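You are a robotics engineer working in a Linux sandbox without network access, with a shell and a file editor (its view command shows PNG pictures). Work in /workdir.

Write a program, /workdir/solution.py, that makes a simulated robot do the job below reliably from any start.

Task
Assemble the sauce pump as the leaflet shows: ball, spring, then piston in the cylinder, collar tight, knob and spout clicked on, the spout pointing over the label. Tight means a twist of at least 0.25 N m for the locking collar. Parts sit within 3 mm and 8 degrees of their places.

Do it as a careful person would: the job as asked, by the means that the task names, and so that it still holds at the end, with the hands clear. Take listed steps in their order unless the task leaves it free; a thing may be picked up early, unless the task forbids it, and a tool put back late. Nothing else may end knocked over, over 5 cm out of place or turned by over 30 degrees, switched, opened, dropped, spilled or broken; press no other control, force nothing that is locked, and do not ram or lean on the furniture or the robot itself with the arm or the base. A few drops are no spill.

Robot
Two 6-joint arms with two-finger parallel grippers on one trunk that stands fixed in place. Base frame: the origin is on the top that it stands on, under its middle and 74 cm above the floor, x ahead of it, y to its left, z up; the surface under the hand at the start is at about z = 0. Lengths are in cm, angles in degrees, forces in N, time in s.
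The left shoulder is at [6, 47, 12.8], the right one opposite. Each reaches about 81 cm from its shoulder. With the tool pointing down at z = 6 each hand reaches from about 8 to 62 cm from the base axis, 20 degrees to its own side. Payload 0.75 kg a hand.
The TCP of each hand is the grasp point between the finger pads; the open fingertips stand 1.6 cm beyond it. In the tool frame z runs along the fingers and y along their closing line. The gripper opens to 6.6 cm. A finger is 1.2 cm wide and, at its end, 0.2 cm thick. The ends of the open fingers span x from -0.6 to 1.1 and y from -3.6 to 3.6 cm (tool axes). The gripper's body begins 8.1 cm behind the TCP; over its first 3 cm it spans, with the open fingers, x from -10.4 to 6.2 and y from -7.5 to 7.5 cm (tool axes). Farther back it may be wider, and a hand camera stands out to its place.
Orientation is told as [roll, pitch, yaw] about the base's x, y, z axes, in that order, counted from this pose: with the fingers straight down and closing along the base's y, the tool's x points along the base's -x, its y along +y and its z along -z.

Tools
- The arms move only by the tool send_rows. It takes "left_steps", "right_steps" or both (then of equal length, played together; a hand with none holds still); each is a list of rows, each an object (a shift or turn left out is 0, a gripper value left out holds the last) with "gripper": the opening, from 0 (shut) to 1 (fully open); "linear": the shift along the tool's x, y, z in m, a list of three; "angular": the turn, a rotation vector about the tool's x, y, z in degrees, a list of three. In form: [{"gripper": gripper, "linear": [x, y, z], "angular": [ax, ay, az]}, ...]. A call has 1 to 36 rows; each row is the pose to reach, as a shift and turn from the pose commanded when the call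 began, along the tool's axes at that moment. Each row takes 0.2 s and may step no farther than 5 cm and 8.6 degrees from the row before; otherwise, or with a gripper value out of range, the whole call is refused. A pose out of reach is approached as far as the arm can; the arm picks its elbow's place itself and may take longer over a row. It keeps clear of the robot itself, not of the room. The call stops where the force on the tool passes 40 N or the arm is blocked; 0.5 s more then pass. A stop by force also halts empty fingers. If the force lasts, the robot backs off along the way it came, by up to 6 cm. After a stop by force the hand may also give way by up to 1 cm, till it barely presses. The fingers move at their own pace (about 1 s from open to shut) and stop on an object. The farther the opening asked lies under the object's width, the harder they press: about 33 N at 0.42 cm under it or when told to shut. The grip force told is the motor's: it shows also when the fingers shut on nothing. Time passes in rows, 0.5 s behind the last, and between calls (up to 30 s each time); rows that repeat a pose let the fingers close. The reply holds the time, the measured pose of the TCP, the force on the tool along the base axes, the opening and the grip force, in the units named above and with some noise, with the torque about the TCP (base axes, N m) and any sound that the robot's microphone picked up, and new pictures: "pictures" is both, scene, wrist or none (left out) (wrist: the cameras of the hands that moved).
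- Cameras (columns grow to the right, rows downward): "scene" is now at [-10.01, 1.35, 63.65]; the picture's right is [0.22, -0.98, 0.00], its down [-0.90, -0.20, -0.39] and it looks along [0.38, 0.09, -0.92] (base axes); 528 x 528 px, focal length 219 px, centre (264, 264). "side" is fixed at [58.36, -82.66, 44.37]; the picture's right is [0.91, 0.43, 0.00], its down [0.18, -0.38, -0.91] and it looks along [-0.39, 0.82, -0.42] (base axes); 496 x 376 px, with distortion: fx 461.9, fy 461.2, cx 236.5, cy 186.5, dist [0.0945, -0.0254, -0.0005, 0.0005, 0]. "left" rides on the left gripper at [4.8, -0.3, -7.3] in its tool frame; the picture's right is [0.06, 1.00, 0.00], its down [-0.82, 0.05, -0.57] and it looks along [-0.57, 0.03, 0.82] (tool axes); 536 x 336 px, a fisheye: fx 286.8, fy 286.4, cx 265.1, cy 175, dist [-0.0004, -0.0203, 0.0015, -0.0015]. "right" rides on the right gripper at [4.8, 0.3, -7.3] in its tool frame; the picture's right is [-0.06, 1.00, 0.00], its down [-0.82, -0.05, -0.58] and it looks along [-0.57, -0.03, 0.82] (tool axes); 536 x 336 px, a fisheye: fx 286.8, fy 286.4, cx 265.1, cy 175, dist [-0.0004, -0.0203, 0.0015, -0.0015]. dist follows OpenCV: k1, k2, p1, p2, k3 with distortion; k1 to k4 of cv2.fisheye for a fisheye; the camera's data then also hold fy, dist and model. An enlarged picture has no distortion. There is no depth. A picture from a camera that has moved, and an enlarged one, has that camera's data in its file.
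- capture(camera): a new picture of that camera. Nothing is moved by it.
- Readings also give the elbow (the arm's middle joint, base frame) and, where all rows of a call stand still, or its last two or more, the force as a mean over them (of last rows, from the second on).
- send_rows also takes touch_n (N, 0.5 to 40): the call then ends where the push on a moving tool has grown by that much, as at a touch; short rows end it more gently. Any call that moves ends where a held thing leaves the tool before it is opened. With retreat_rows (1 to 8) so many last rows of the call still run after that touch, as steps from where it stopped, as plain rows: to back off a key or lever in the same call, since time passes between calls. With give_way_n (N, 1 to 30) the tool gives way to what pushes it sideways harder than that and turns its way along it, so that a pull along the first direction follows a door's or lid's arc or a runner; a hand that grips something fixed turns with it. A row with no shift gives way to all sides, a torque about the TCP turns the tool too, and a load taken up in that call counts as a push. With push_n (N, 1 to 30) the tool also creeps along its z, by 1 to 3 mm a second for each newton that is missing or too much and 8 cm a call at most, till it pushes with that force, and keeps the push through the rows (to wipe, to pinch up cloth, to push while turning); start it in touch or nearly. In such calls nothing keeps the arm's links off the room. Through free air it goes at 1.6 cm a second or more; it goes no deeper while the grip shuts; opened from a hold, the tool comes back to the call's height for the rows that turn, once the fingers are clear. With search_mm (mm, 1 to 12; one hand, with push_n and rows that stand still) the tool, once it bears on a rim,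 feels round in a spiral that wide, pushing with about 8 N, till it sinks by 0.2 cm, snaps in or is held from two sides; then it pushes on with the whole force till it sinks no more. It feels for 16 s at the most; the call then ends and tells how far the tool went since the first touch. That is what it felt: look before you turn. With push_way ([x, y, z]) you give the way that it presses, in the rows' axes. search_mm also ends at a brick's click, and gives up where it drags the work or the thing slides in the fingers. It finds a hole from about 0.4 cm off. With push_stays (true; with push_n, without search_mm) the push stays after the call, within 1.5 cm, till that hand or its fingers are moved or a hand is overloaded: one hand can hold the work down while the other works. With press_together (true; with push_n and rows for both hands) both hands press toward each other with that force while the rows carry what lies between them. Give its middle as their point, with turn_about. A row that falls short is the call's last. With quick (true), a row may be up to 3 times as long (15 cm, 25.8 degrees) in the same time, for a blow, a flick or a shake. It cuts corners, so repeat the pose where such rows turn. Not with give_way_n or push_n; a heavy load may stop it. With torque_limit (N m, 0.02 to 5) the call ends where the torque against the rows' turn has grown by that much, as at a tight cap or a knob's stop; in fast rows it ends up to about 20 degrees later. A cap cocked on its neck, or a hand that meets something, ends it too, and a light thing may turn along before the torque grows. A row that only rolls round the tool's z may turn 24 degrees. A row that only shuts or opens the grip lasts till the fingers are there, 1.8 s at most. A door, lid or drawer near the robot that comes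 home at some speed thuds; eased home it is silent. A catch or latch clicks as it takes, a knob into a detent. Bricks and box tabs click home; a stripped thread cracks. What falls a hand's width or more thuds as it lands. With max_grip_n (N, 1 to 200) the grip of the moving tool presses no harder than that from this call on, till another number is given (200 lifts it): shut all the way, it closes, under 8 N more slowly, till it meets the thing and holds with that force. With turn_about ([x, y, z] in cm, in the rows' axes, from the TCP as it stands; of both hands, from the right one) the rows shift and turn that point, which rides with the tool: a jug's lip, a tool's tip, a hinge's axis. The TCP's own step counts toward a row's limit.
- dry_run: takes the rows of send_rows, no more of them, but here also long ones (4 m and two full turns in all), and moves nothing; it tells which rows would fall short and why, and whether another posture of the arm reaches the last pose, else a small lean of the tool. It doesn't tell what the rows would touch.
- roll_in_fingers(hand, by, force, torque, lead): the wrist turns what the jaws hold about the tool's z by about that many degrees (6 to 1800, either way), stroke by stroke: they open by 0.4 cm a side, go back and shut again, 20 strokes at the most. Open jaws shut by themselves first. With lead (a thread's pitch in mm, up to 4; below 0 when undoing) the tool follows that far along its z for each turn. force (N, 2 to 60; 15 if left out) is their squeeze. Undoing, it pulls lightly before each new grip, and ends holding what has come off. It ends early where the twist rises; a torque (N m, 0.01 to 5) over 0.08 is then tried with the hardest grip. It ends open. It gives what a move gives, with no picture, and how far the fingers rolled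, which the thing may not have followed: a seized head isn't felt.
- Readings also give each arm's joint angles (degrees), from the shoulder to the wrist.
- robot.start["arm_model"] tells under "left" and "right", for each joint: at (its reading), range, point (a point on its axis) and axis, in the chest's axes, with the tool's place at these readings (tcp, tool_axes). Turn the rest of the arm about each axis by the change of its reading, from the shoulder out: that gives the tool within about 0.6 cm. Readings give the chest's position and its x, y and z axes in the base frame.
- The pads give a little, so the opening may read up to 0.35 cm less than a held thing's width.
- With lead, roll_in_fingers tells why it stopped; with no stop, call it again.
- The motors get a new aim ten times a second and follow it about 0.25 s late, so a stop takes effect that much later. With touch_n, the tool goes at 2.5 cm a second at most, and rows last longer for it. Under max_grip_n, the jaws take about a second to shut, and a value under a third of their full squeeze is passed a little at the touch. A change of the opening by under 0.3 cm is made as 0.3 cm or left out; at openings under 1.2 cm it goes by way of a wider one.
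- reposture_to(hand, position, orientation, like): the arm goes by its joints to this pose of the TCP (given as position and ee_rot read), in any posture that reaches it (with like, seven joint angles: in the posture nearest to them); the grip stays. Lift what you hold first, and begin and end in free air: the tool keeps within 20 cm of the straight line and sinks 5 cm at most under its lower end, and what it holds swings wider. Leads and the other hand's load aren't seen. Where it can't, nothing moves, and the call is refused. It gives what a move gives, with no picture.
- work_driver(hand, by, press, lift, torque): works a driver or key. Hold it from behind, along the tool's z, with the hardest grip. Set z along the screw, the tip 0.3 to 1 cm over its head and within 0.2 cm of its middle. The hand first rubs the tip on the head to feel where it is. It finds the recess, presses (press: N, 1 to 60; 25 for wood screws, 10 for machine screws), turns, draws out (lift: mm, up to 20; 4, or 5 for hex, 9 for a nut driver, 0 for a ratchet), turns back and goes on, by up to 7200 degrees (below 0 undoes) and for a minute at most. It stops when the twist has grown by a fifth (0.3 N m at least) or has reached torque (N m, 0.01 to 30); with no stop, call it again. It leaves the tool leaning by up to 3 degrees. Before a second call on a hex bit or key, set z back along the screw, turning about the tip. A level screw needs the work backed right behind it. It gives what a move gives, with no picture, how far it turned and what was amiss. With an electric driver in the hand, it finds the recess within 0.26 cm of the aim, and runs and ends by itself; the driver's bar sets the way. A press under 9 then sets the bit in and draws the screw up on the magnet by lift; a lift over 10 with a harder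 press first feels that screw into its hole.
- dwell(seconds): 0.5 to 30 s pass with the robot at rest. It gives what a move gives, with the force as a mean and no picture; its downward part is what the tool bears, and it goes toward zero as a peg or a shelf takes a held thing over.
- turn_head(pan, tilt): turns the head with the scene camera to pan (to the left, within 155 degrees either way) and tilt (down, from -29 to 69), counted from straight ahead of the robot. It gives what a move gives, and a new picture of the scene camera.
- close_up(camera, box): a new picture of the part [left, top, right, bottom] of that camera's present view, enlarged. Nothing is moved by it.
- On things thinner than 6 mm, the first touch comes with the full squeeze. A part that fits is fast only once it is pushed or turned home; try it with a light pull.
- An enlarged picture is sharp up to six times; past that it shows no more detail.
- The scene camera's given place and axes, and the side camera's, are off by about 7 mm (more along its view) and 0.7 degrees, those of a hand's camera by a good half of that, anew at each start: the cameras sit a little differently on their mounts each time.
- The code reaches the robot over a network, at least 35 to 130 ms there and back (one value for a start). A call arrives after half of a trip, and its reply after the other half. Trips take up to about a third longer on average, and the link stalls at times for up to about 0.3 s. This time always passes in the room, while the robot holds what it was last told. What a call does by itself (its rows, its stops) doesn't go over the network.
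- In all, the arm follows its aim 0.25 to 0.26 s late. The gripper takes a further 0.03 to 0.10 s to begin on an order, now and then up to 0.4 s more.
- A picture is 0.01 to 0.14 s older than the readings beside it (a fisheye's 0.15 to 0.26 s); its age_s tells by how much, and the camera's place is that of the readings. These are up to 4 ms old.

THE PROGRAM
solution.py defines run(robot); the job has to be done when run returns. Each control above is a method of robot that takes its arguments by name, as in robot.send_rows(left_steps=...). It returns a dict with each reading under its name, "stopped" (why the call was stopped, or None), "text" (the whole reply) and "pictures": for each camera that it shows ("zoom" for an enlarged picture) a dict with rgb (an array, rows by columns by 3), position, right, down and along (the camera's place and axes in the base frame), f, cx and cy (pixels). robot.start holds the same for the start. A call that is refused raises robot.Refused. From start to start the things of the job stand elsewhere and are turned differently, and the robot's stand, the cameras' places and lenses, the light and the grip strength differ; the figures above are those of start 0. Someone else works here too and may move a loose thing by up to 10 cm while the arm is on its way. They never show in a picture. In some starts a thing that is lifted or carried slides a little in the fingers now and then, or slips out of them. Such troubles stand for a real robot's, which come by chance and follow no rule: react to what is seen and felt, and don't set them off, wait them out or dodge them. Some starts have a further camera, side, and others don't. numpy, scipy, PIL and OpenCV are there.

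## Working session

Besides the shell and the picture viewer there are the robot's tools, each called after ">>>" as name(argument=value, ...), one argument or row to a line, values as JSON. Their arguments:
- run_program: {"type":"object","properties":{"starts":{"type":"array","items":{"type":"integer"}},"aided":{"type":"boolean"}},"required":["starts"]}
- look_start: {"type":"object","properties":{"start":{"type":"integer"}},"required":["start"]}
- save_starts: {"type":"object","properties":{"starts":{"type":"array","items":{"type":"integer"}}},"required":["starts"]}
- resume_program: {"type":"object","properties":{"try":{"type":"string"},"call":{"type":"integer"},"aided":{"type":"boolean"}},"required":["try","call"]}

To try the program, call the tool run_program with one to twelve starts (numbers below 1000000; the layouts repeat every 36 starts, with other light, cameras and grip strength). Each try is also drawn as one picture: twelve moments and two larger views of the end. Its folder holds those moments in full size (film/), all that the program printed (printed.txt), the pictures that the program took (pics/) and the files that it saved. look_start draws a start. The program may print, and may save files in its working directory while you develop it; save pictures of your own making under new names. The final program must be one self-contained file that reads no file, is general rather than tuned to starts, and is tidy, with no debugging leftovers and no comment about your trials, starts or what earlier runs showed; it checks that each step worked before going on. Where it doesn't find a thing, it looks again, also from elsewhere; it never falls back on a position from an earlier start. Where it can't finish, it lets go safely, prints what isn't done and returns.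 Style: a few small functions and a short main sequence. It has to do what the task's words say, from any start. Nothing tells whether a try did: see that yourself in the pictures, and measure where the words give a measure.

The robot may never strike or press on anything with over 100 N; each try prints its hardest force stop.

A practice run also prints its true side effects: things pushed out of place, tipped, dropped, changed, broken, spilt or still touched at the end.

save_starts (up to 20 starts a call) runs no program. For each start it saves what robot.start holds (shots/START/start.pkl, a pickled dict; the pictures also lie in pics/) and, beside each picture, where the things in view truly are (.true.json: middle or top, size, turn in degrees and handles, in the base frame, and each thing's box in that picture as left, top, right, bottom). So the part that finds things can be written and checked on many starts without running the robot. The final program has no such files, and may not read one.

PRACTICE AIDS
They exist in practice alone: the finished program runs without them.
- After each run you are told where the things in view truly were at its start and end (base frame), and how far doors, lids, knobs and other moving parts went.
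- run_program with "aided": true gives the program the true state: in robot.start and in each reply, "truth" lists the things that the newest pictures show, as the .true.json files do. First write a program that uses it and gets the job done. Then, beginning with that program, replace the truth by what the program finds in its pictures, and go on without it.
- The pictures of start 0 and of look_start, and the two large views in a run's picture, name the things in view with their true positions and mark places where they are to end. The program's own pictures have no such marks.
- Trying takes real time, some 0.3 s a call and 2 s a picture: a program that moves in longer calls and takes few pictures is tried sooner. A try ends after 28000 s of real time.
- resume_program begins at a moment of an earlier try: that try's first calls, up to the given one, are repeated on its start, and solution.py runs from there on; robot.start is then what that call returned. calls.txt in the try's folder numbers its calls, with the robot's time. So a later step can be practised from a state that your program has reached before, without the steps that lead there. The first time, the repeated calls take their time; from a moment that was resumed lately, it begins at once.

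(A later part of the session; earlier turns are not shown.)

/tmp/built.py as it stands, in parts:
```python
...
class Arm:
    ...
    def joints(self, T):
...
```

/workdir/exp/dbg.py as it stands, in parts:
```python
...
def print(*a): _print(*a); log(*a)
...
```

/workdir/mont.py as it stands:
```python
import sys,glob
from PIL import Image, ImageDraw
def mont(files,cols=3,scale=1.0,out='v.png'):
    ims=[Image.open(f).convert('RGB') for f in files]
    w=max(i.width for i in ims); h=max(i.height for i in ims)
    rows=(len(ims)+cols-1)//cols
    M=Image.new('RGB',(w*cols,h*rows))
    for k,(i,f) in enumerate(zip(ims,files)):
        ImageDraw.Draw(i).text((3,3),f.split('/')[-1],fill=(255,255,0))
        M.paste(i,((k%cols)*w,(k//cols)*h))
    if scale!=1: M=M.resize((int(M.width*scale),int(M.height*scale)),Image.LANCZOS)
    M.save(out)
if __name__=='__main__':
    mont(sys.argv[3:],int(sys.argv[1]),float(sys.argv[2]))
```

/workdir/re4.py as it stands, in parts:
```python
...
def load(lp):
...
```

```bash
cd /workdir; grep survey runs/062_start148/log.txt | sed -E 's/(leaflet|jar|lid|knob|collar|cylinder|spring|piston):[^]]*\]//g' | head -5; f() { grep -v "^    #" runs/062_start$1/log.txt | grep -v -E "^(Traceback|  File|    [a-z~^]|<run_path|$)|^ +[~^]+$" | cut -c1-${2:-230}; }; echo 170; f 170 260| sed -n '/== put_in_knob/,$p' | head -32; sed -n '/== put_in_knob/,$p' runs/062_start170/log.txt | grep -B32 -m1 "finds no free way" | cut -c1-200; for s in 150 151 153 155 170 149; do echo $s; f $s 160 | grep -E "DROPPED|top #|all_round|Trouble|! .*limit"| uniq | head -24; done
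```

```text
  survey # 12  rack:0.81   stand:0.51[ 1.   0.5 -0.1]      ball:0.45[ 0.8  0.6 -0. ] spout:0.52[ 0.6  0.7 -0. ]
  survey # 61  rack:0.62   stand:0.51[ 1.   0.6 -0.1]      ball:0.36[ -0.2 -27.9  -2. ] spout:0.44[ 0.6  0.6 -0. ]
  survey # 231  rack:0.54 stand:0.51[ 0.8  0.6 -0.1]     ball:0.38[ -0.2 -28.   -2. ] spout:0.43[ 0.6  0.6 -0. ]
  survey # 247  rack:0.54 stand:0.51[ 0.8  0.6 -0.1]     ball:0.36[ -0.2 -27.9  -2. ] spout:0.43[ 0.6  0.6 -0. ]
  survey # 263  rack:0.54 stand:0.51[ 0.8  0.6 -0.1]     ball:0.36[ -0.2 -28.   -2. ] spout:0.43[ 0.6  0.6 -0.1]
170
== put_in_knob True call 742 pics 144 clock 1253.0 cpu 171 knob[29.1, 12.1, 18.1]y34.0t0
  pick spout right hand cost 17.2 w1.06 lean 7 [ 61.  -3. 138.   1.  51.  15.]
 look56 #750 close_on r ok hand[ 0.12  0.19  0.41  0.42 -0.3  -0.1 ] spout:0.49/217[-0.77  0.58 -0.08]t97/97
 look57 #753 close_on r ok hand[ 0.15 -0.1   0.01 -0.15 -0.26  0.27] spout:0.57/166[-0.5   0.51 -0.08]t97/97
 look58 #764 hand_over r ok hand[ 0.13 -0.01  0.    0.   -0.   -0.  ] spout:0.67/130[-0.79  0.53  0.02]t44/44
 look59 #770 close_on l ok hand[-0.06 -0.06 -0.03  0.29 -0.17  0.15] spout:0.79/155[-1.14  0.18  0.08]t45/44
 look60 #773 close_on l ok hand[-0.15 -0.16  0.03 -0.14 -0.03 -0.07] spout:0.79/149[-1.07  0.22 -0.12]t45/44
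   ! 790 send_rows {'heard': 'thud'}
DROPPED spout[43.3, 36.6, 0.9]y-86.0t97 lid [26.47 12.57  9.38]
Trouble: test drop.
  survey # 812 leaflet:0.66[-0.4  0.5 -0.1] rack:0.85 stand:0.40[-0.8  0.3 -0.1] spout:0.42[-1.   0.2 -0. ]
  all_round #829 spout True views 5 [-0.89  0.23  0.  ]t98/97
  pick spout left table cost 30.6 w1.06 lean 8 [ -22.   27.  101.    8.   57. -122.]
 look61 #832 close_on l ok hand[-0.01  0.01  0.09 -0.11 -0.29 -0.06] spout:0.40/234[-1.08  0.7  -0.13]t97/97
 look62 #835 close_on l ok hand[-0.22  0.06 -0.02  0.01  0.09  0.03] spout:0.48/224[-1.1   0.67  0.05]t96/97
 look63 #846 set_down l ok hand[-0.02 -0.1   0.   -0.    0.    0.  ] spout:0.65/180[-0.92 -0.13  0.23]t95/95
  all_round #875 spout True views 5 [-0.84  0.2  -0.  ]t98/97
  pick spout right hand cost 12.2 w1.88 lean 12 [ 52.  53.  55.   7.  62. -41.]
 look64 #879 close_on r ok hand[ 0.13 -0.02  0.03  0.02 -0.01  0.  ] spout:0.39/167[-0.82  0.46 -0.16]t100/97
 look65 #881 close_on r ok hand[ 0.12 -0.03  0.03 -0.04 -0.04  0.03] spout:0.59/162[-0.87  0.5  -0.07]t99/97
 look66 #890 hand_over r ok hand[ 0.09 -0.   -0.01  0.   -0.    0.  ] spout:0.75/145[-0.78  0.46  0.06]t48/46
 look67 #896 close_on l ok hand[ 0.03  0.04 -0.1   0.62 -0.15  0.3 ] spout:0.68/175[-1.09  0.2  -0.01]t47/46
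 look68 #898 close_on l ok hand[-0.14 -0.13  0.04  0.02  0.05 -0.01] spout:0.78/168[-0.88  0.23 -0.13]t48/46
 look69 #915 insert l ok hand[ 0.08 -0.23  0.05 -0.35 -0.67 -0.11] lid:0.82/112[-1.06  0.44  0.03]t0/0 stand:0.59/63[-0.92  0.42 -0.07]t0/0 spout:0.58/147[-1.03  0.15 -0.26]t9/4
 look70 #918 insert l ok hand[-0.09 -0.02 -0.08  0.22 -0.16  0.16] lid:0.91/137[-1.1   0.37  0.03]t0/0 stand:0.65/170[-0.94  0.32 -0.07]t0/0 spout:0.57/157[-0.6   0.27  0.02]t2/13
 look71 #925 insert l ok hand[-0.23 -0.06 -0.06  0.16  0.15  0.03] spout:0.62/147[-0.92  0.38 -0.38]t2/11 lid:0.82/109[-0.99  0.36  0.04]t0/0 stand:0.63/149[-0.85  0.32 -0.06]t0/0
 look72 #936 insert l ok hand[-0.13 -0.1  -0.03  0.04 -0.01  0.07] spout:0.63/152[-0.98  0.29 -0.33]t1/13 lid:0.85/66[-1.01  0.33  0.14]t0/0 jar:0.78/4[-0.92  0.32  0.01]t0/0 stand:0.37/119[-0.9   0.37 -0.06]t0/0
   ! 942 send_rows {'stopped': 'stopped in row 4 (left hand): the force on the tool passed its limit at 40 N (the readings are from after the stop)'}
   ! 944 send_rows {'heard': 'thud'}
 look73 #948 inspect l FAIL hand[-0.15 -0.09  0.03 -0.   -0.   -0.  ] spout:0.20/208[ 16.7  -19.9   12.42]t0/97 lid:0.88/82[-1.11  0.43  0.04]t0/0 jar:0.89/10[-1.02  0.42  0.01]t0/0 stand:0.69/56[-0.9   0.37 -0.06]t0/0
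 look74 #951 inspect l FAIL hand[-0.04 -0.08  0.04 -0.   -0.    0.  ] spout:0.22/202[ 16.7  -19.9   12.42]t0/97 lid:0.50/59[-1.11  0.43  0.04]t0/0 stand:0.90/6[-0.9   0.37 -0.06]t0/0
  inspect spout None [0. 0. 0.] 1.3 spout[3.1, 32.9, 0.9]y73.0t97
    #1101 l insert.move rows1 miss[-0.2   0.03 -0.01 -0.13  0.31 -0.31] p[21.5  12.77 19.26] F[1.8, -4.2, 5.2] w0.96
    #1102 l insert.lower rows1 miss[-0.14  0.05  0.09  0.05  0.11 -0.06] p[21.56 12.79 19.01] F[0.2, -2.7, 6.7] w0.96
    #1103 l insert.lower rows1 miss[ 0.04  0.   -0.02 -0.15 -0.08  0.26] p[21.73 12.74 18.64] F[-0.5, -1.8, 6.4] w0.96
    #1104 l insert.lower rows1 miss[ 0.07 -0.08 -0.02 -0.25 -0.07  0.32] p[21.77 12.66 18.27] F[-0.6, -3.2, 4.8] w0.96
 look87 #1106 insert l ok hand[-0.04 -0.09  0.07  0.01 -0.29 -0.11] spout:0.63/94[-0.93  0.31 -0.48]t5/10 lid:0.75/80[-1.22  0.35  0.05]t0/0 stand:0.65/127[-1.01  0.3  -0.06]t0/0
    #1107 l insert.move rows2 miss[ 0.24  0.09 -0.21 -0.06  0.32 -0.16] p[21.94 12.82 18.32] F[2.2, -3.4, 3.8] w0.96
    #1108 l insert.move rows1 miss[-0.11  0.09 -0.12  0.48  0.11 -0.02] p[21.59 12.81 18.41] F[-2.5, 12.7, 0.7] w0.96
    #1109 l insert.move rows1 miss[ 0.    0.04 -0.04  0.2  -0.07 -0.04] p[21.71 12.76 18.49] F[-1.8, -1.1, -0.2] w0.96
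    #1110 l sink.lower rows1 miss[ 0.06 -0.07  0.1  -0.19 -0.25  0.39] p[21.76 12.65 18.24] F[-0.6, -2.0, 5.2] w0.96
    #1111 l sink.lower rows1 miss[-0.02  0.08 -0.11  0.18 -0.15  0.14] p[21.68 12.8  17.78] F[1.1, -4.5, 5.3] w0.96
    #1112 l sink.lower rows1 miss[ 0.05  0.01 -0.01 -0.09 -0.03 -0.19] p[21.75 12.73 17.43] F[-0.6, -2.8, 6.0] w0.96
    #1113 l sink.lower rows1 miss[ 0.03  0.07 -0.06  0.1   0.11 -0.17] p[21.78 12.8  17.02] F[-1.2, -2.7, 6.2] w0.96
    #1114 l sink.lower rows1 miss[ 0.04 -0.02  0.03 -0.09  0.11 -0.14] p[21.82 12.78 16.85] F[-0.2, -3.7, 6.0] w0.96
 look88 #1116 insert l ok hand[-0.19 -0.09 -0.02 -0.04  0.05  0.15] spout:0.58/94[-0.99  0.27 -0.7 ]t1/14 lid:0.90/34[-1.04  0.36  0.05]t0/0 stand:0.41/53[-0.93  0.38 -0.06]t0/0
    #1117 l press {'push_n': 4} moved[ 0.18  0.07 -0.08 -0.1  -0.19  0.05] z16.74 F[-1.3, -2.0, 9.2] Mz0.04 w0.96
    #1118 l press {'push_n': 10} moved[ 0.03 -0.02 -0.03 -0.29 -0.28 -0.13] z16.71 F[-2.9, -2.4, 15.4] Mz0.1 w0.96
    #1119 l press {'push_n': 16} moved[ 0.05 -0.06 -0.13 -0.47 -0.37 -0.11] z16.59 F[-3.5, -3.7, 23.2] Mz0.23 w0.96
    #1120 l press {'push_n': 20} moved[-0.18  0.03 -0.5  -0.37  0.13 -0.08] z16.09 F[-5.0, -3.0, 24.8] Mz0.21 w0.96
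    #1121 l press {'push_n': 24} moved[-0.27  0.03 -0.83 -0.46  0.24 -0.03] z15.26 F[-8.9, 6.2, 25.5] Mz0.3 w0.96
   ! 1122 send_rows {'stopped': 'stopped in row 4 (left hand): the force on the tool passed its limit at 45 N (the readings are from after the stop)'}
    #1122 l press {'push_n': 28} moved[-0.08 -0.   -0.1  -0.29 -0.38  0.17] z15.16 F[-2.0, 1.5, 2.3] Mz-0.04 w0.96
    #1123 l press {'push_n': 1} moved[-0.01 -0.01  0.   -0.1   0.    0.26] z15.16 F[-1.7, -2.1, 10.5] Mz0.23 w0.96
    #1124 l grip {'max_grip_n': 200} moved[-0.01 -0.01  0.   -0.   -0.1  -0.  ] z15.16 F[1.4, -2.6, 2.2] Mz0.12 w2.76
  inspect spout ? [0. 0. 0.] -0.5 spout[20.6, 12.5, 13.9]y-93.0t14
Traceback (most recent call last):
  File "solution.py", line 1150, in approach
    bench.travel(arm, T)
    ~~~~~~~~~~~~^^^^^^^^
  File "solution.py", line 1051, in travel
    arm.travel(T, self.around() + [other.bulk()] + [other.load] * bool(other.load), within)
    ~~~~~~~~~~^^^^^^^^^^^^^^^^^^^^^^^^^^^^^^^^^^^^^^^^^^^^^^^^^^^^^^^^^^^^^^^^^^^^^^^^^^^^^
  File "solution.py", line 819, in travel
    raise Trouble(f"the {self.name} arm finds no free way")
150
DROPPED piston[25.7, 8.6, 14.2]y-172.0t0 lid [23.86 10.98  9.36]
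Trouble: test drop.
  all_round #362 piston False views 5 [  4.47   2.6  -10.29]t1/0
  top #365 piston 0.59 [-1.88  5.03 -0.2 ]t173/0
  all_round #384 piston False views 5 [-0.02  9.24 -3.99]t89/0
Trouble: the piston is not to be found.
  all_round #446 piston False views 5 [  3.93   2.92 -13.29]t93/0
  top #449 piston 0.64 [-0.46  3.76 -0.73]t174/0
  all_round #468 piston False views 5 [-0.43  3.53 -0.69]t178/0
Trouble: the piston is not where it was.
  all_round #513 piston False views 5 [  7.06  11.39 -10.26]t3/0
  top #516 piston 0.55 [ 0.45  1.06 -0.05]t0/0
  all_round #535 piston True views 5 [0.44 1.15 0.01]t1/0
DROPPED collar[22.7, 7.1, 11.7]y-164.0t0 lid [23.85 11.46  9.39]
Trouble: test drop.
  top #636 collar 0.50 [ 0.33  0.75 -0.03]t0/0
  all_round #656 collar True views 5 [0.48 1.13 0.  ]t1/0
  all_round #681 collar True views 5 [ 0.43  1.2  -0.03]t0/0
  all_round #873 spout True views 5 [0.1  1.54 0.06]t98/97
DROPPED spout[9.5, 26.7, 0.9]y176.0t97 lid [23.7  11.19  9.4 ]
Trouble: test drop.
  all_round #948 spout True views 4 [ 0.75  1.51 -0.05]t96/97
  all_round #1000 spout True views 5 [0.51 0.95 0.01]t98/97
151
DROPPED cylinder[21.5, -2.5, 12.1]y-17.0t85 lid [20.28 -3.3   9.39]
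Trouble: test drop.
  all_round #211 cylinder False views 5 [ 4.85  3.39 -5.89]t149/85
  top #214 cylinder 0.50 [ 0.29  0.3  -0.19]t88/85
  all_round #238 cylinder True views 5 [ 0.57  0.   -0.07]t84/85
DROPPED piston[34.3, -14.3, 0.9]y77.0t95 lid [20.31 -3.32  9.4 ]
Trouble: test drop.
  all_round #430 piston True views 5 [ 0.27  0.14 -0.06]t96/95
Trouble: the fingers missed the spout.
  all_round #745 spout True views 5 [ 0.22  0.34 -0.  ]t98/97
   ! 756 send_rows {'stopped': 'stopped in row 1 (right hand): the force on the tool passed its limit at 50 N (the readings are from after the stop)'}
  all_round #797 spout False views 4 [32.74 21.43  0.13]t99/97
  top #800 spout 0.44 [-3.1  23.62 14.04]t54/97
  all_round #821 spout False views 4 [-3.04 23.65 13.96]t57/97
  all_round #880 spout True views 5 [ 0.47 -0.03  0.07]t97/97
DROPPED spout[36.3, -10.1, 0.9]y102.0t97 lid [20.21 -3.51  9.45]
Trouble: test drop.
  all_round #968 spout True views 5 [ 0.53 -0.01  0.04]t99/97
  all_round #1017 spout True views 5 [ 0.27 -0.25  0.03]t99/97
153
DROPPED spring[19.1, 0.7, 12.7]y-2.0t0 lid [22.27 -1.17  9.42]
Trouble: test drop.
  top #297 spring 0.63 [ 0.14 -0.13 -0.15]t0/0
  all_round #317 spring True views 4 [ 0.12 -0.39 -0.17]t1/0
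  all_round #337 spring True views 4 [ 0.09 -0.45 -0.11]t1/0
DROPPED piston[19.7, 2.1, 14.2]y-146.0t0 lid [22.38 -1.26  9.4 ]
Trouble: test drop.
  top #430 piston 0.80 [ 0.11  0.05 -0.02]t0/0
  all_round #450 piston True views 4 [ 0.11 -0.11  0.06]t1/0
  all_round #470 piston True views 4 [ 0.09 -0.15  0.05]t0/0
DROPPED knob[25.5, 1.3, 11.7]y23.0t0 lid [22.24 -1.29  9.46]
Trouble: test drop.
  top #719 knob 0.77 [-0.02  0.05 -0.01]t0/0
  all_round #744 knob True views 5 [ 0.04 -0.17 -0.17]t0/0
  all_round #768 knob True views 5 [ 0.12 -0.21 -0.2 ]t0/0
155
DROPPED piston[26.9, -8.7, 14.2]y-39.0t0 lid [29.24 -6.58  9.38]
Trouble: test drop.
  all_round #346 piston False views 4 [ 18.94 -36.85 -11.36]t131/0
  top #350 piston 0.76 [-0.46  0.18 -0.04]t0/0
  all_round #375 piston True views 5 [-0.41  0.14  0.09]t0/0
DROPPED collar[26.2, -5.1, 12.3]y118.0t15 lid [29.26 -6.62  9.38]
Trouble: test drop.
  top #476 collar 0.34 [-0.62 -0.45 -0.64]t180/15
  all_round #501 collar True views 5 [-0.34 -0.24 -0.39]t165/15
  all_round #526 collar True views 5 [-0.2  -0.12 -0.35]t165/15
Trouble: the collar does not go in.
170
DROPPED cylinder[31.8, 14.2, 15.7]y149.0t0 lid [26.27 12.46  9.37]
Trouble: test drop.
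  all_round #205 cylinder False views 5 [ 6.39  1.29 -1.8 ]t66/69
  top #208 cylinder 0.42 [-14.11   9.6   12.37]t74/88
  all_round #228 cylinder True views 5 [-1.82  1.01  0.41]t83/88
  all_round #340 spring True views 5 [-1.12  0.08  0.06]t92/90
Trouble: the knob is not where it was.
DROPPED knob[24.7, 14.8, 11.7]y30.0t0 lid [26.42 12.69  9.37]
Trouble: test drop.
  top #652 knob 0.75 [-1.11 -0.38 -0.1 ]t0/0
  all_round #671 knob True views 5 [-1.04 -0.09 -0.07]t1/0
  all_round #696 knob True views 5 [-1.04  0.35 -0.23]t0/0
DROPPED spout[43.3, 36.6, 0.9]y-86.0t97 lid [26.47 12.57  9.38]
Trouble: test drop.
  all_round #829 spout True views 5 [-0.89  0.23  0.  ]t98/97
  all_round #875 spout True views 5 [-0.84  0.2  -0.  ]t98/97
   ! 942 send_rows {'stopped': 'stopped in row 4 (left hand): the force on the tool passed its limit at 40 N (the readings are from after the stop)'}
Trouble: the spout does not sit right.
  all_round #994 spout True views 3 [-0.86  0.16  0.  ]t98/97
  all_round #1057 spout True views 5 [-0.8   0.18  0.02]t98/97
   ! 1122 send_rows {'stopped': 'stopped in row 4 (left hand): the force on the tool passed its limit at 45 N (the readings are from after the stop)'}
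Trouble: the left arm finds no free way.
149
  all_round #185 cylinder True views 5 [-0.83  0.61  0.01]t0/0
DROPPED cylinder[23.1, 3.5, 13.8]y115.0t90 lid [21.02  5.22  9.36]
Trouble: test drop.
  all_round #245 cylinder False views 5 [  8.     1.54 -12.12]t89/90
  top #248 cylinder 0.42 [-2.61  1.12 -1.92]t88/90
  all_round #272 cylinder False views 5 [-2.59  1.23 -2.14]t90/90
Trouble: the cylinder is not to be found.
  all_round #340 cylinder False views 5 [  7.97   1.68 -12.11]t87/90
  top #343 cylinder 0.42 [-2.62  1.16 -1.92]t88/90
  all_round #368 cylinder False views 5 [-9.69 -6.19 -7.19]t138/90
  all_round #392 cylinder False views 4 [-7.42  3.21 -8.33]t4/90
  all_round #413 cylinder False views 5 [ 7.3  11.63 -8.97]t130/90
Trouble: the cylinder is not to be found.
  top #469 cylinder 0.44 [ 1.5  -1.03 -1.93]t88/90
  all_round #489 cylinder False views 5 [ 1.56 -0.98 -1.73]t95/90
  all_round #512 cylinder False views 5 [  4.97  14.24 -12.07]t86/90
  top #514 cylinder 0.36 [ 0.41  0.15 -1.95]t88/90
  all_round #532 cylinder False views 5 [ 0.28  0.23 -2.05]t88/90
  all_round #561 cylinder False views 5 [ 6.83 18.61 -9.45]t121/90
Trouble: the cylinder is not to be found.
  top #610 cylinder 0.72 [-1.83  0.76 -1.92]t88/90
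  all_round #630 cylinder False views 5 [-1.8   0.39 -2.06]t88/90
  all_round #652 cylinder False views 5 [10.66  2.79 -4.29]t92/90
  all_round #673 cylinder False views 5 [ 2.48  1.66 -8.38]t1/90
```

```bash
cd /workdir; python3 - <<'E'
import pickle,numpy as np
np.set_printoptions(precision=1,suppress=True,linewidth=200)
J=pickle.load(open('runs/062_start170/joints.pkl','rb'))
for j in J:
    if j['n']>1095 or 912<j['n']<946 and j['n']%6==0: print(j['n'],j['arm'],j['who'],j['q'])
E
sed -n '/#1124/,$p' runs/062_start170/log.txt | grep -E "^    #|^ look" | head -12 | cut -c1-200;  sed -n '/== put_in_knob/,$p' runs/062_start170/log.txt | grep -E "^ look8[3-8]" | cut -c1-250; cd runs/062_start170; python3 ../../mont.py 4 0.65 look068.jpg look069.jpg head069.jpg look070.jpg head070.jpg look071.jpg head071.jpg look072.jpg; mv v.png ../../v.png
```

```text
930 left lower [-73.3  11.7  89.6  18.   73.3 104.3]
1097 left travel [-72.9  12.3  83.8  18.1  79.7 107.2]
1100 left move [-73.4  11.6  85.5  18.1  78.1 104.2]
1101 left move [-73.6  11.5  86.7  17.4  76.7 104. ]
1102 left lower [-73.6  11.7  87.   17.7  76.4 103.5]
1103 left lower [-73.5  11.9  87.5  17.9  75.6 103.1]
1104 left lower [-73.4  12.2  87.9  17.9  74.9 102.8]
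1107 left move [-75.4  12.3  88.8  22.5  75.1 100.6]
1108 left move [-76.2  12.4  88.5  22.8  76.1 100. ]
1109 left move [-76.   12.4  88.5  23.   75.8 100. ]
1110 left lower [-76.1  12.6  88.8  23.2  75.2  99.2]
1111 left lower [-76.1  12.6  89.6  23.2  74.7  99.2]
1112 left lower [-75.9  12.7  90.2  23.1  73.6  99.4]
1113 left lower [-75.8  12.8  90.9  23.1  72.9  99.4]
1114 left lower [-75.7  12.8  91.1  23.   72.5  99.5]
1127 right move [-25.6  -8.6  84.2  -0.2 104.2 -46. ]
1128 right move [-25.6  -6.6  76.3  -0.2 110.5 -45.8]
1131 right move [-25.6  -2.   61.7  -0.2 120.5 -45.8]
    #1124 l grip {'max_grip_n': 200} moved[-0.01 -0.01  0.   -0.   -0.1  -0.  ] z15.16 F[1.4, -2.6, 2.2] Mz0.12 w2.76
    #1125 l grip {'max_grip_n': 200} moved[-0.    0.02 -0.02  0.    0.   -0.1 ] z15.14 F[-0.6, -2.3, 0.7] Mz0.08 w2.76
    #1126 r grip {'max_grip_n': 200} moved[-0.22 -0.09  0.26 -0.34 -0.55 -0.1 ] z26.00 F[0.9, -0.5, 2.2] Mz-0.03 w3.24
    #1127 r let_go.move rows4 miss[ 0.16  0.04 -0.41  0.26  0.65  0.24] p[ 27.33 -57.22  30.59] F[-5.9, 4.7, -7.9] w3.24
    #1128 r lift.move rows3 miss[-0.   -0.03  0.09  0.14  0.41 -0.14] p[ 27.33 -57.24  33.68] F[-5.5, 3.8, -9.2] w3.24
    #1129 l grip {'max_grip_n': 200} moved[ 0.01  0.01 -0.03 -0.    0.   -0.  ] z15.11 F[0.0, -1.1, 0.6] Mz0.04 w2.76
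    #1130 r grip {'max_grip_n': 200} moved[ 0.06 -0.04  0.1  -0.    0.    0.  ] z33.78 F[-4.1, 2.9, -4.8] Mz0.06 w3.24
    #1131 r let_go.move rows4 miss[ 0.14 -0.01 -0.19 -0.1   0.04  0.13] p[ 27.48 -57.38  38.59] F[-7.1, 3.9, -10.6] w3.24
    #1132 l grip {'max_grip_n': 200} moved[0. 0. 0. 0. 0. 0.] z15.11 F[0.1, -1.2, 0.5] Mz0.01 w2.76
    #1133 r grip {'max_grip_n': 200} moved[ 0.04 -0.08  0.11 -0.1  -0.03 -0.1 ] z38.70 F[-4.6, 3.2, -6.9] Mz0.0 w3.24
    #1134 l grip {'max_grip_n': 200} moved[0. 0. 0. 0. 0. 0.] z15.11 F[-0.6, -0.8, 0.3] Mz0.03 w2.76
    #1135 r grip {'max_grip_n': 200} moved[ 0.01 -0.03  0.03  0.03 -0.09 -0.1 ] z38.73 F[-2.9, 3.2, -4.6] Mz-0.02 w3.24
 look83 #1078 close_on l ok hand[-0.01 -0.05 -0.04  0.02 -0.19  0.01] spout:0.86/168[-0.81  0.26  0.01]t52/53
 look84 #1080 close_on l ok hand[-0.06 -0.06 -0.04  0.    0.02 -0.04] spout:0.78/172[-0.74  0.32 -0.04]t52/53
 look85 #1096 insert l ok hand[-0.02 -0.11 -0.14  0.11 -0.29 -0.07] lid:0.82/152[-1.13  0.41  0.05]t0/0 stand:0.60/162[-0.95  0.35 -0.06]t0/0 spout:0.57/143[-1.21  0.25 -0.4 ]t9/1
 look86 #1099 insert l ok hand[-0.15 -0.07 -0.03  0.12 -0.05  0.1 ] lid:0.88/132[-1.16  0.37  0.05]t0/0 stand:0.62/167[-0.94  0.32 -0.05]t0/0 spout:0.55/149[-0.77  0.38 -0.1 ]t2/10
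 look87 #1106 insert l ok hand[-0.04 -0.09  0.07  0.01 -0.29 -0.11] spout:0.63/94[-0.93  0.31 -0.48]t5/10 lid:0.75/80[-1.22  0.35  0.05]t0/0 stand:0.65/127[-1.01  0.3  -0.06]t0/0
 look88 #1116 insert l ok hand[-0.19 -0.09 -0.02 -0.04  0.05  0.15] spout:0.58/94[-0.99  0.27 -0.7 ]t1/14 lid:0.90/34[-1.04  0.36  0.05]t0/0 stand:0.41/53[-0.93  0.38 -0.06]t0/0
```

View /workdir/v.png

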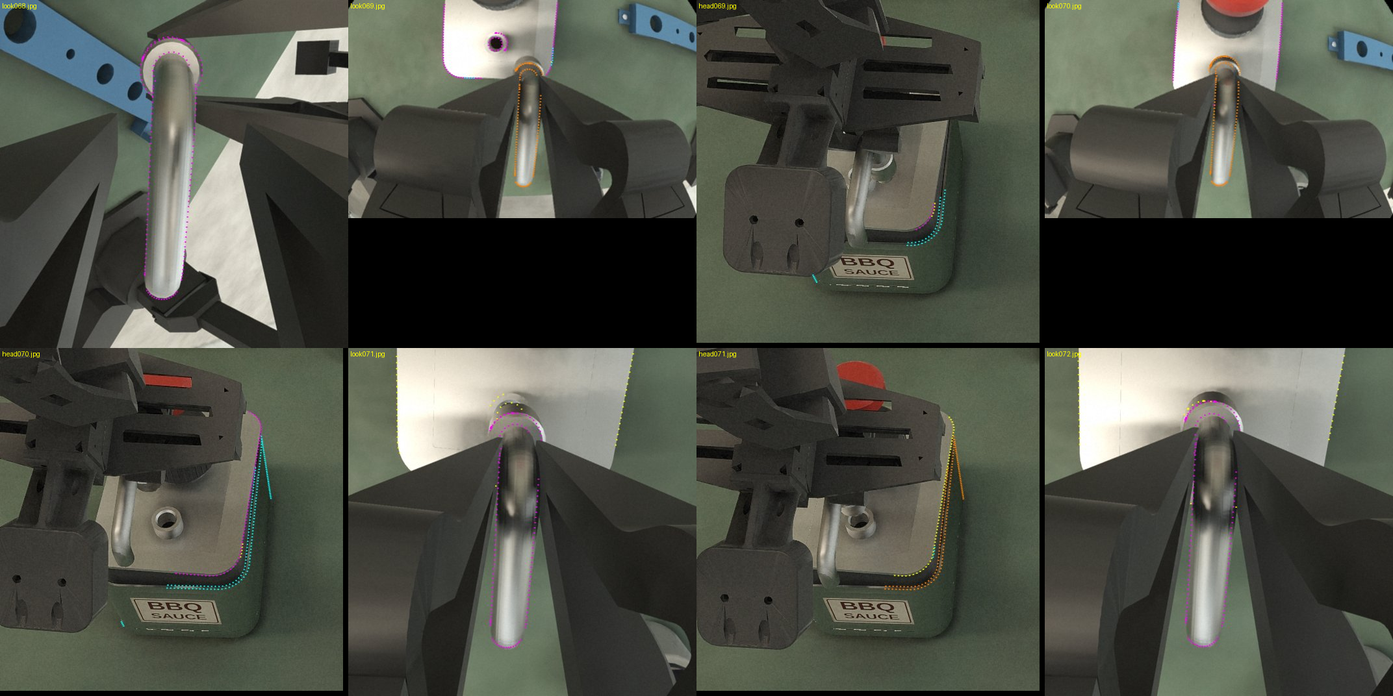

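```bash
cd /workdir; sed -n '/== put_in_knob/,/all_round #797/p' runs/062_start151/log.txt | grep -v -E "travel|^(Traceback|  File|    [a-z~^]|<run_path|$)|^ +[~^]+$" | cut -c1-200; cd runs/062_start151; L=$(sed -n '/== put_in_knob/,/all_round #797/p' log.txt | grep -oE "^ look[0-9]+" | sed 's/ look//' | xargs printf "look%03d.jpg "); python3 ../../mont.py 4 0.65 $L ../062_start155/look04[1-5].jpg; mv v.png ../../v.png
```

```text
== put_in_knob True call 693 pics 118 clock 1123.2 cpu 155 knob[18.2, -2.7, 18.1]y80.0t1
  pick spout right table cost 32.3 w1.06 lean 7 [  35.   -0.  136.    7.   50. -132.]
    #694 r grip {'max_grip_n': 200} moved[-0.5   0.13  0.05 -0.22 -0.03 -0.3 ] z25.43 F[-3.7, 0.6, -4.5] Mz0.03 w2.24
 look57 #702 close_on r ok hand[-0.12  0.14  0.    0.19  0.09 -0.21] spout:0.50/234[-0.32  0.29 -0.06]t97/97
    #703 r close_on.move rows3 miss[ 0.16 -0.03  0.08  0.12  0.37  0.35] p[ 20.22 -34.39   4.94] F[1.2, -1.0, 6.4] w2.24
    #704 r close_on.move rows1 miss[-0.1   0.02 -0.25 -0.23 -0.01  0.27] p[ 19.95 -34.34   4.61] F[8.8, 5.6, -0.2] w2.24
 look58 #705 close_on r ok hand[-0.11  0.08 -0.02  0.15 -0.03 -0.04] spout:0.52/234[-0.25  0.34 -0.06]t97/97
    #706 r close_on.move rows1 miss[ 0.13  0.01  0.14 -0.07 -0.28  0.16] p[ 20.1  -34.25   3.81] F[1.5, 0.7, 6.9] w2.24
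    #707 r close_on.move rows1 miss[-0.03 -0.02 -0.13  0.19 -0.08  0.22] p[ 19.94 -34.28   3.54] F[1.0, 2.5, 7.1] w2.24
    #708 r close_on.move rows1 miss[-0.08 -0.03 -0.08 -0.03  0.28 -0.27] p[ 19.8  -34.25   2.79] F[0.6, -1.0, 7.4] w2.24
    #709 r close_on.move rows1 miss[-0.03 -0.03 -0.03  0.15 -0.02 -0.04] p[ 19.78 -34.23   2.34] F[1.9, 0.7, 6.4] w2.24
    #710 r close_on.move rows1 miss[-0.03  0.06 -0.02  0.1  -0.12  0.25] p[ 19.75 -34.13   2.05] F[2.7, -0.1, 6.9] w2.24
    #711 r grip {'max_grip_n': 200} moved[-0.14 -0.08 -0.17 -0.28  0.41 -0.15] z1.88 F[4.1, 0.9, 6.7] Mz0.06 w1.41
Trouble: the fingers missed the spout.
    #712 l grip {'max_grip_n': 200} moved[-0.17  0.08 -0.07  0.12 -0.19  0.2 ] z25.34 F[4.3, 1.6, 0.3] Mz0.01 w6.03
    #713 l let_go.move rows4 miss[-0.05 -0.03  0.05 -0.11 -0.03 -0.01] p[28.07 57.91 30.39] F[-6.5, -6.0, -10.1] w6.03
    #714 l lift.move rows3 miss[-0.02  0.05  0.01  0.03 -0.   -0.06] p[28.05 57.96 33.4 ] F[-7.6, -5.9, -10.9] w6.03
    #715 r grip {'max_grip_n': 200} moved[-0.03  0.   -0.01 -0.    0.   -0.  ] z1.87 F[-0.2, 0.1, 4.3] Mz-0.01 w2.2
    #716 r let_go.move rows4 miss[-0.1  -0.07 -0.09 -0.06  0.34  0.16] p[ 20.1  -34.48   6.74] F[0.1, 2.1, -10.1] w2.2
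    #717 r lift.move rows3 miss[0.07 0.02 0.01 0.08 0.08 0.09] p[ 20.18 -34.46   9.75] F[0.1, 0.3, -8.5] w2.2
  survey # 729 leaflet:0.66[ 0.9  0.  -0.2] rack:0.72 stand:0.38[0.5 0.1 0. ] spout:0.52[ 0.4  0.1 -0.1]
  all_round #745 spout True views 5 [ 0.22  0.34 -0.  ]t98/97
  pick spout right table cost 33.0 w1.06 lean 23 [ 24.   9. 130.  16.  61.  30.]
    #746 r grip {'max_grip_n': 200} moved[-0.08  0.1  -0.03  0.41  0.56 -0.02] z13.28 F[-2.1, 1.7, 1.6] Mz-0.01 w2.2
 look59 #749 close_on r ok hand[-0.11  0.07  0.13  0.12  0.38  0.01] spout:0.54/209[ 0.13  0.07 -0.35]t98/97
    #750 r close_on.move rows3 miss[ 0.23 -0.05  0.13  0.07 -0.38  0.47] p[ 21.79 -35.49   4.07] F[1.3, -0.2, 7.0] w2.2
    #751 r close_on.move rows1 miss[ 0.01 -0.03 -0.03 -0.05 -0.13 -0.06] p[ 21.56 -35.47   3.91] F[3.1, -0.2, 5.7] w2.2
 look60 #752 close_on r ok hand[ 0.01  0.01 -0.03 -0.03 -0.   -0.02] spout:0.64/166[ 0.16  0.18 -0.34]t99/97
    #753 r close_on.move rows1 miss[-0.03 -0.04  0.02  0.05 -0.33 -0.04] p[ 21.2  -35.14   2.83] F[2.3, -0.3, 6.1] w2.2
    #754 r close_on.move rows1 miss[-0.07 -0.03 -0.02 -0.01 -0.05  0.27] p[ 20.88 -34.97   2.05] F[2.7, 0.0, 6.2] w2.2
    #755 r close_on.move rows1 miss[ 0.09 -0.02  0.19 -0.02 -0.05  0.06] p[ 20.87 -34.86   1.81] F[6.2, -6.1, 21.6] w2.27
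   ! 756 send_rows {'stopped': 'stopped in row 1 (right hand): the force on the tool passed its limit at 50 N (the readings are from after the stop)'}
    #756 r grip {'max_grip_n': 200} moved[-0.16 -0.18 -0.05 -0.4   0.54 -0.35] z1.77 F[2.1, 3.4, 1.1] Mz-0.15 w1.3
    #757 r lift.move rows4 miss[ 0.04 -0.39 -0.05 -0.65 -0.37  1.08] p[ 20.75 -35.43   6.72] F[-1.0, 1.5, -9.1] w1.39
 look61 #763 set_down r FAIL hand[ 0.01 -0.01  0.02  0.   -0.    0.  ] spout:0.18/127[26.82 32.26  2.74]t97/97
    #764 r set_down.move rows2 miss[-0.01  0.15 -0.05 -0.08  0.07 -0.16] p[44.13 -1.34  3.51] F[3.4, 3.0, 5.9] w1.39
    #765 r set_down.lower rows1 miss[ 0.11 -0.1   0.02 -0.09  0.05 -0.08] p[44.24 -1.58  3.18] F[2.5, 3.3, 4.8] w1.39
    #766 r set_down.lower rows1 miss[-0.03 -0.05 -0.22 -0.09 -0.16  0.22] p[44.1  -1.54  2.61] F[3.8, 3.4, 4.9] w1.39
    #767 r set_down.lower rows1 miss[-0.16 -0.08 -0.25 -0.41  0.39  0.23] p[43.97 -1.57  2.01] F[-8.6, -9.0, 1.9] w1.39
    #768 r set_down.lower rows1 miss[ 0.05  0.17 -0.04  0.39 -0.25  0.23] p[44.18 -1.31  1.63] F[3.0, 3.5, 3.4] w1.39
    #769 r set_down.lower rows1 miss[ 0.06  0.15  0.17  0.28 -0.16 -0.13] p[44.19 -1.34  1.44] F[0.1, -0.1, 5.9] w1.39
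    #770 r set_down.lower rows1 miss[ 0.07  0.15  0.27  0.38 -0.15 -0.14] p[44.2  -1.34  1.44] F[4.0, 4.3, 8.0] w1.36
    #771 r set_down.lower rows1 miss[ 0.06  0.14  0.27  0.38 -0.06 -0.1 ] p[44.19 -1.35  1.44] F[6.9, 6.9, 11.1] w1.36
    #772 r press {'push_n': 1} moved[-0.02  0.    0.    0.   -0.    0.1 ] z1.44 F[1.5, 2.3, 4.7] Mz-0.07 w1.43
    #773 r grip {'max_grip_n': 200} moved[-0.32  0.01  0.04 -0.31  0.55  0.23] z1.47 F[0.8, 3.0, 7.1] Mz-0.09 w2.16
    #774 r let_go.move rows4 miss[ 0.05 -0.33 -0.18 -0.42 -0.22  0.13] p[43.98 -3.57  5.91] F[15.3, 15.6, -2.2] w2.22
  all_round #797 spout False views 4 [32.74 21.43  0.13]t99/97
```

View /workdir/v.png

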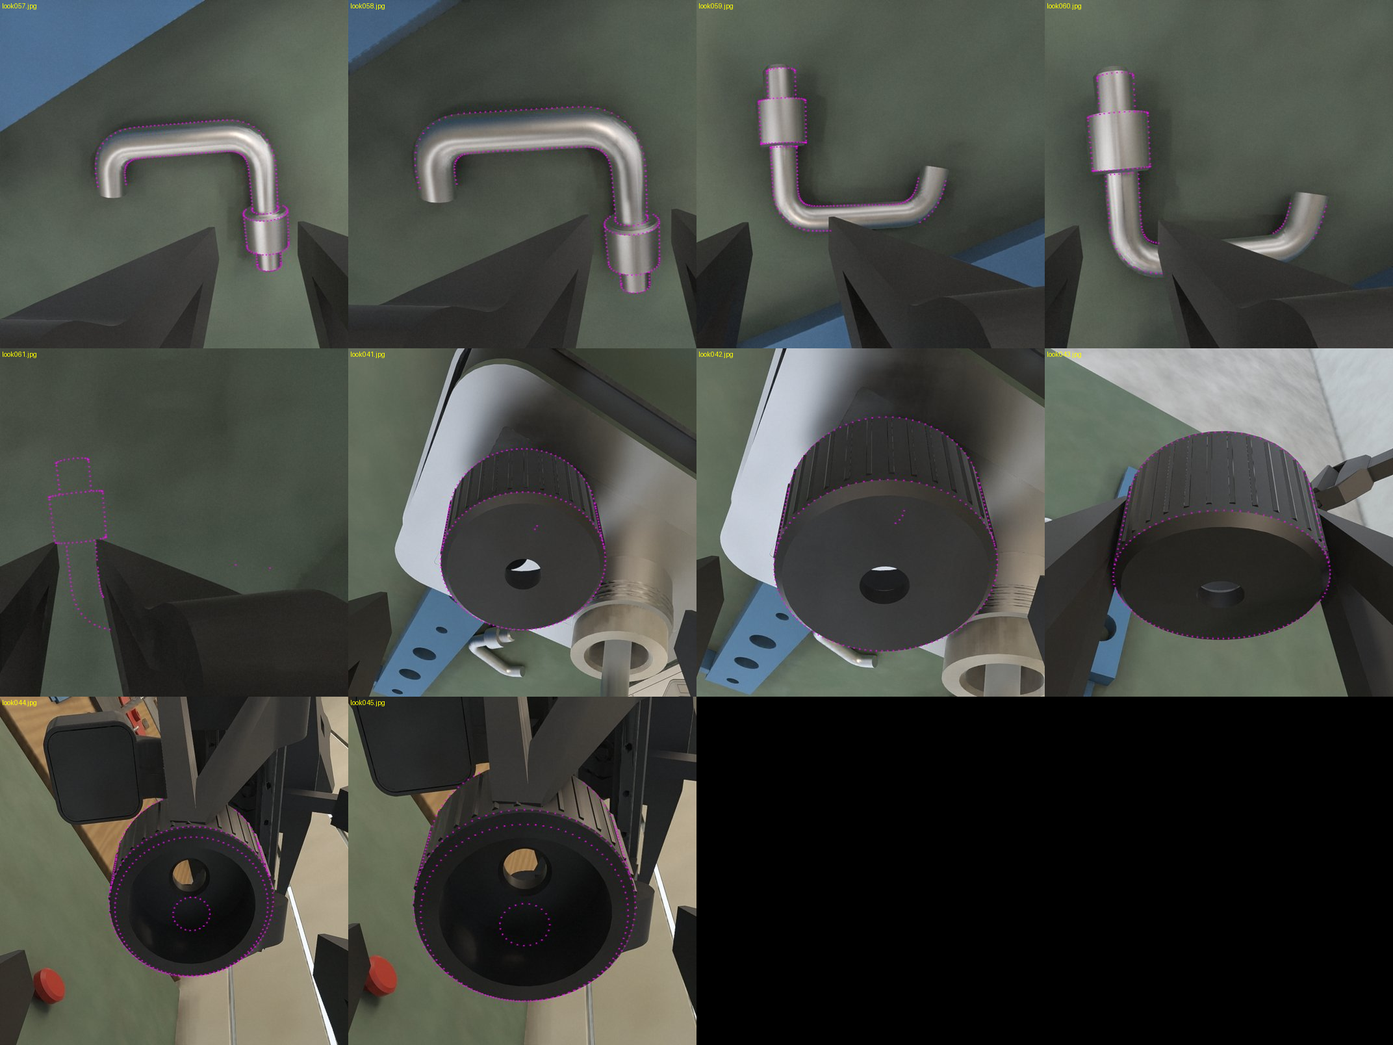

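```bash
cd /workdir && wc -l src/*.py && cat mk.sh && ls keep runs | tail -40
```

```text
    90 src/00_head.py
   177 src/10_shapes.py
    62 src/15_models.py
   249 src/20_fit.py
   253 src/30_arm.py
   155 src/35_find.py
   223 src/40_look.py
   152 src/45_survey.py
   225 src/50_plan.py
   467 src/60_steps.py
  2053 total
#!/bin/bash
cd /workdir; cat src/[0-9]*.py exp/dbg.py "$@" > solution.py; python3 -m py_compile solution.py
056_start142
056_start143
056_start154
056_start159
057_start159
058_start130
059_start132
059_start133
059_start134
059_start136
059_start138
059_start139
059_start140
059_start141
059_start144
059_start145
059_start146
059_start147
060_start200
060_start201
060_start202
060_start203
060_start204
060_start205
060_start206
060_start207
060_start208
060_start209
060_start210
060_start211
061_start202
061_start206
062_start148
062_start149
062_start150
062_start151
062_start152
062_start153
062_start155
062_start170
```

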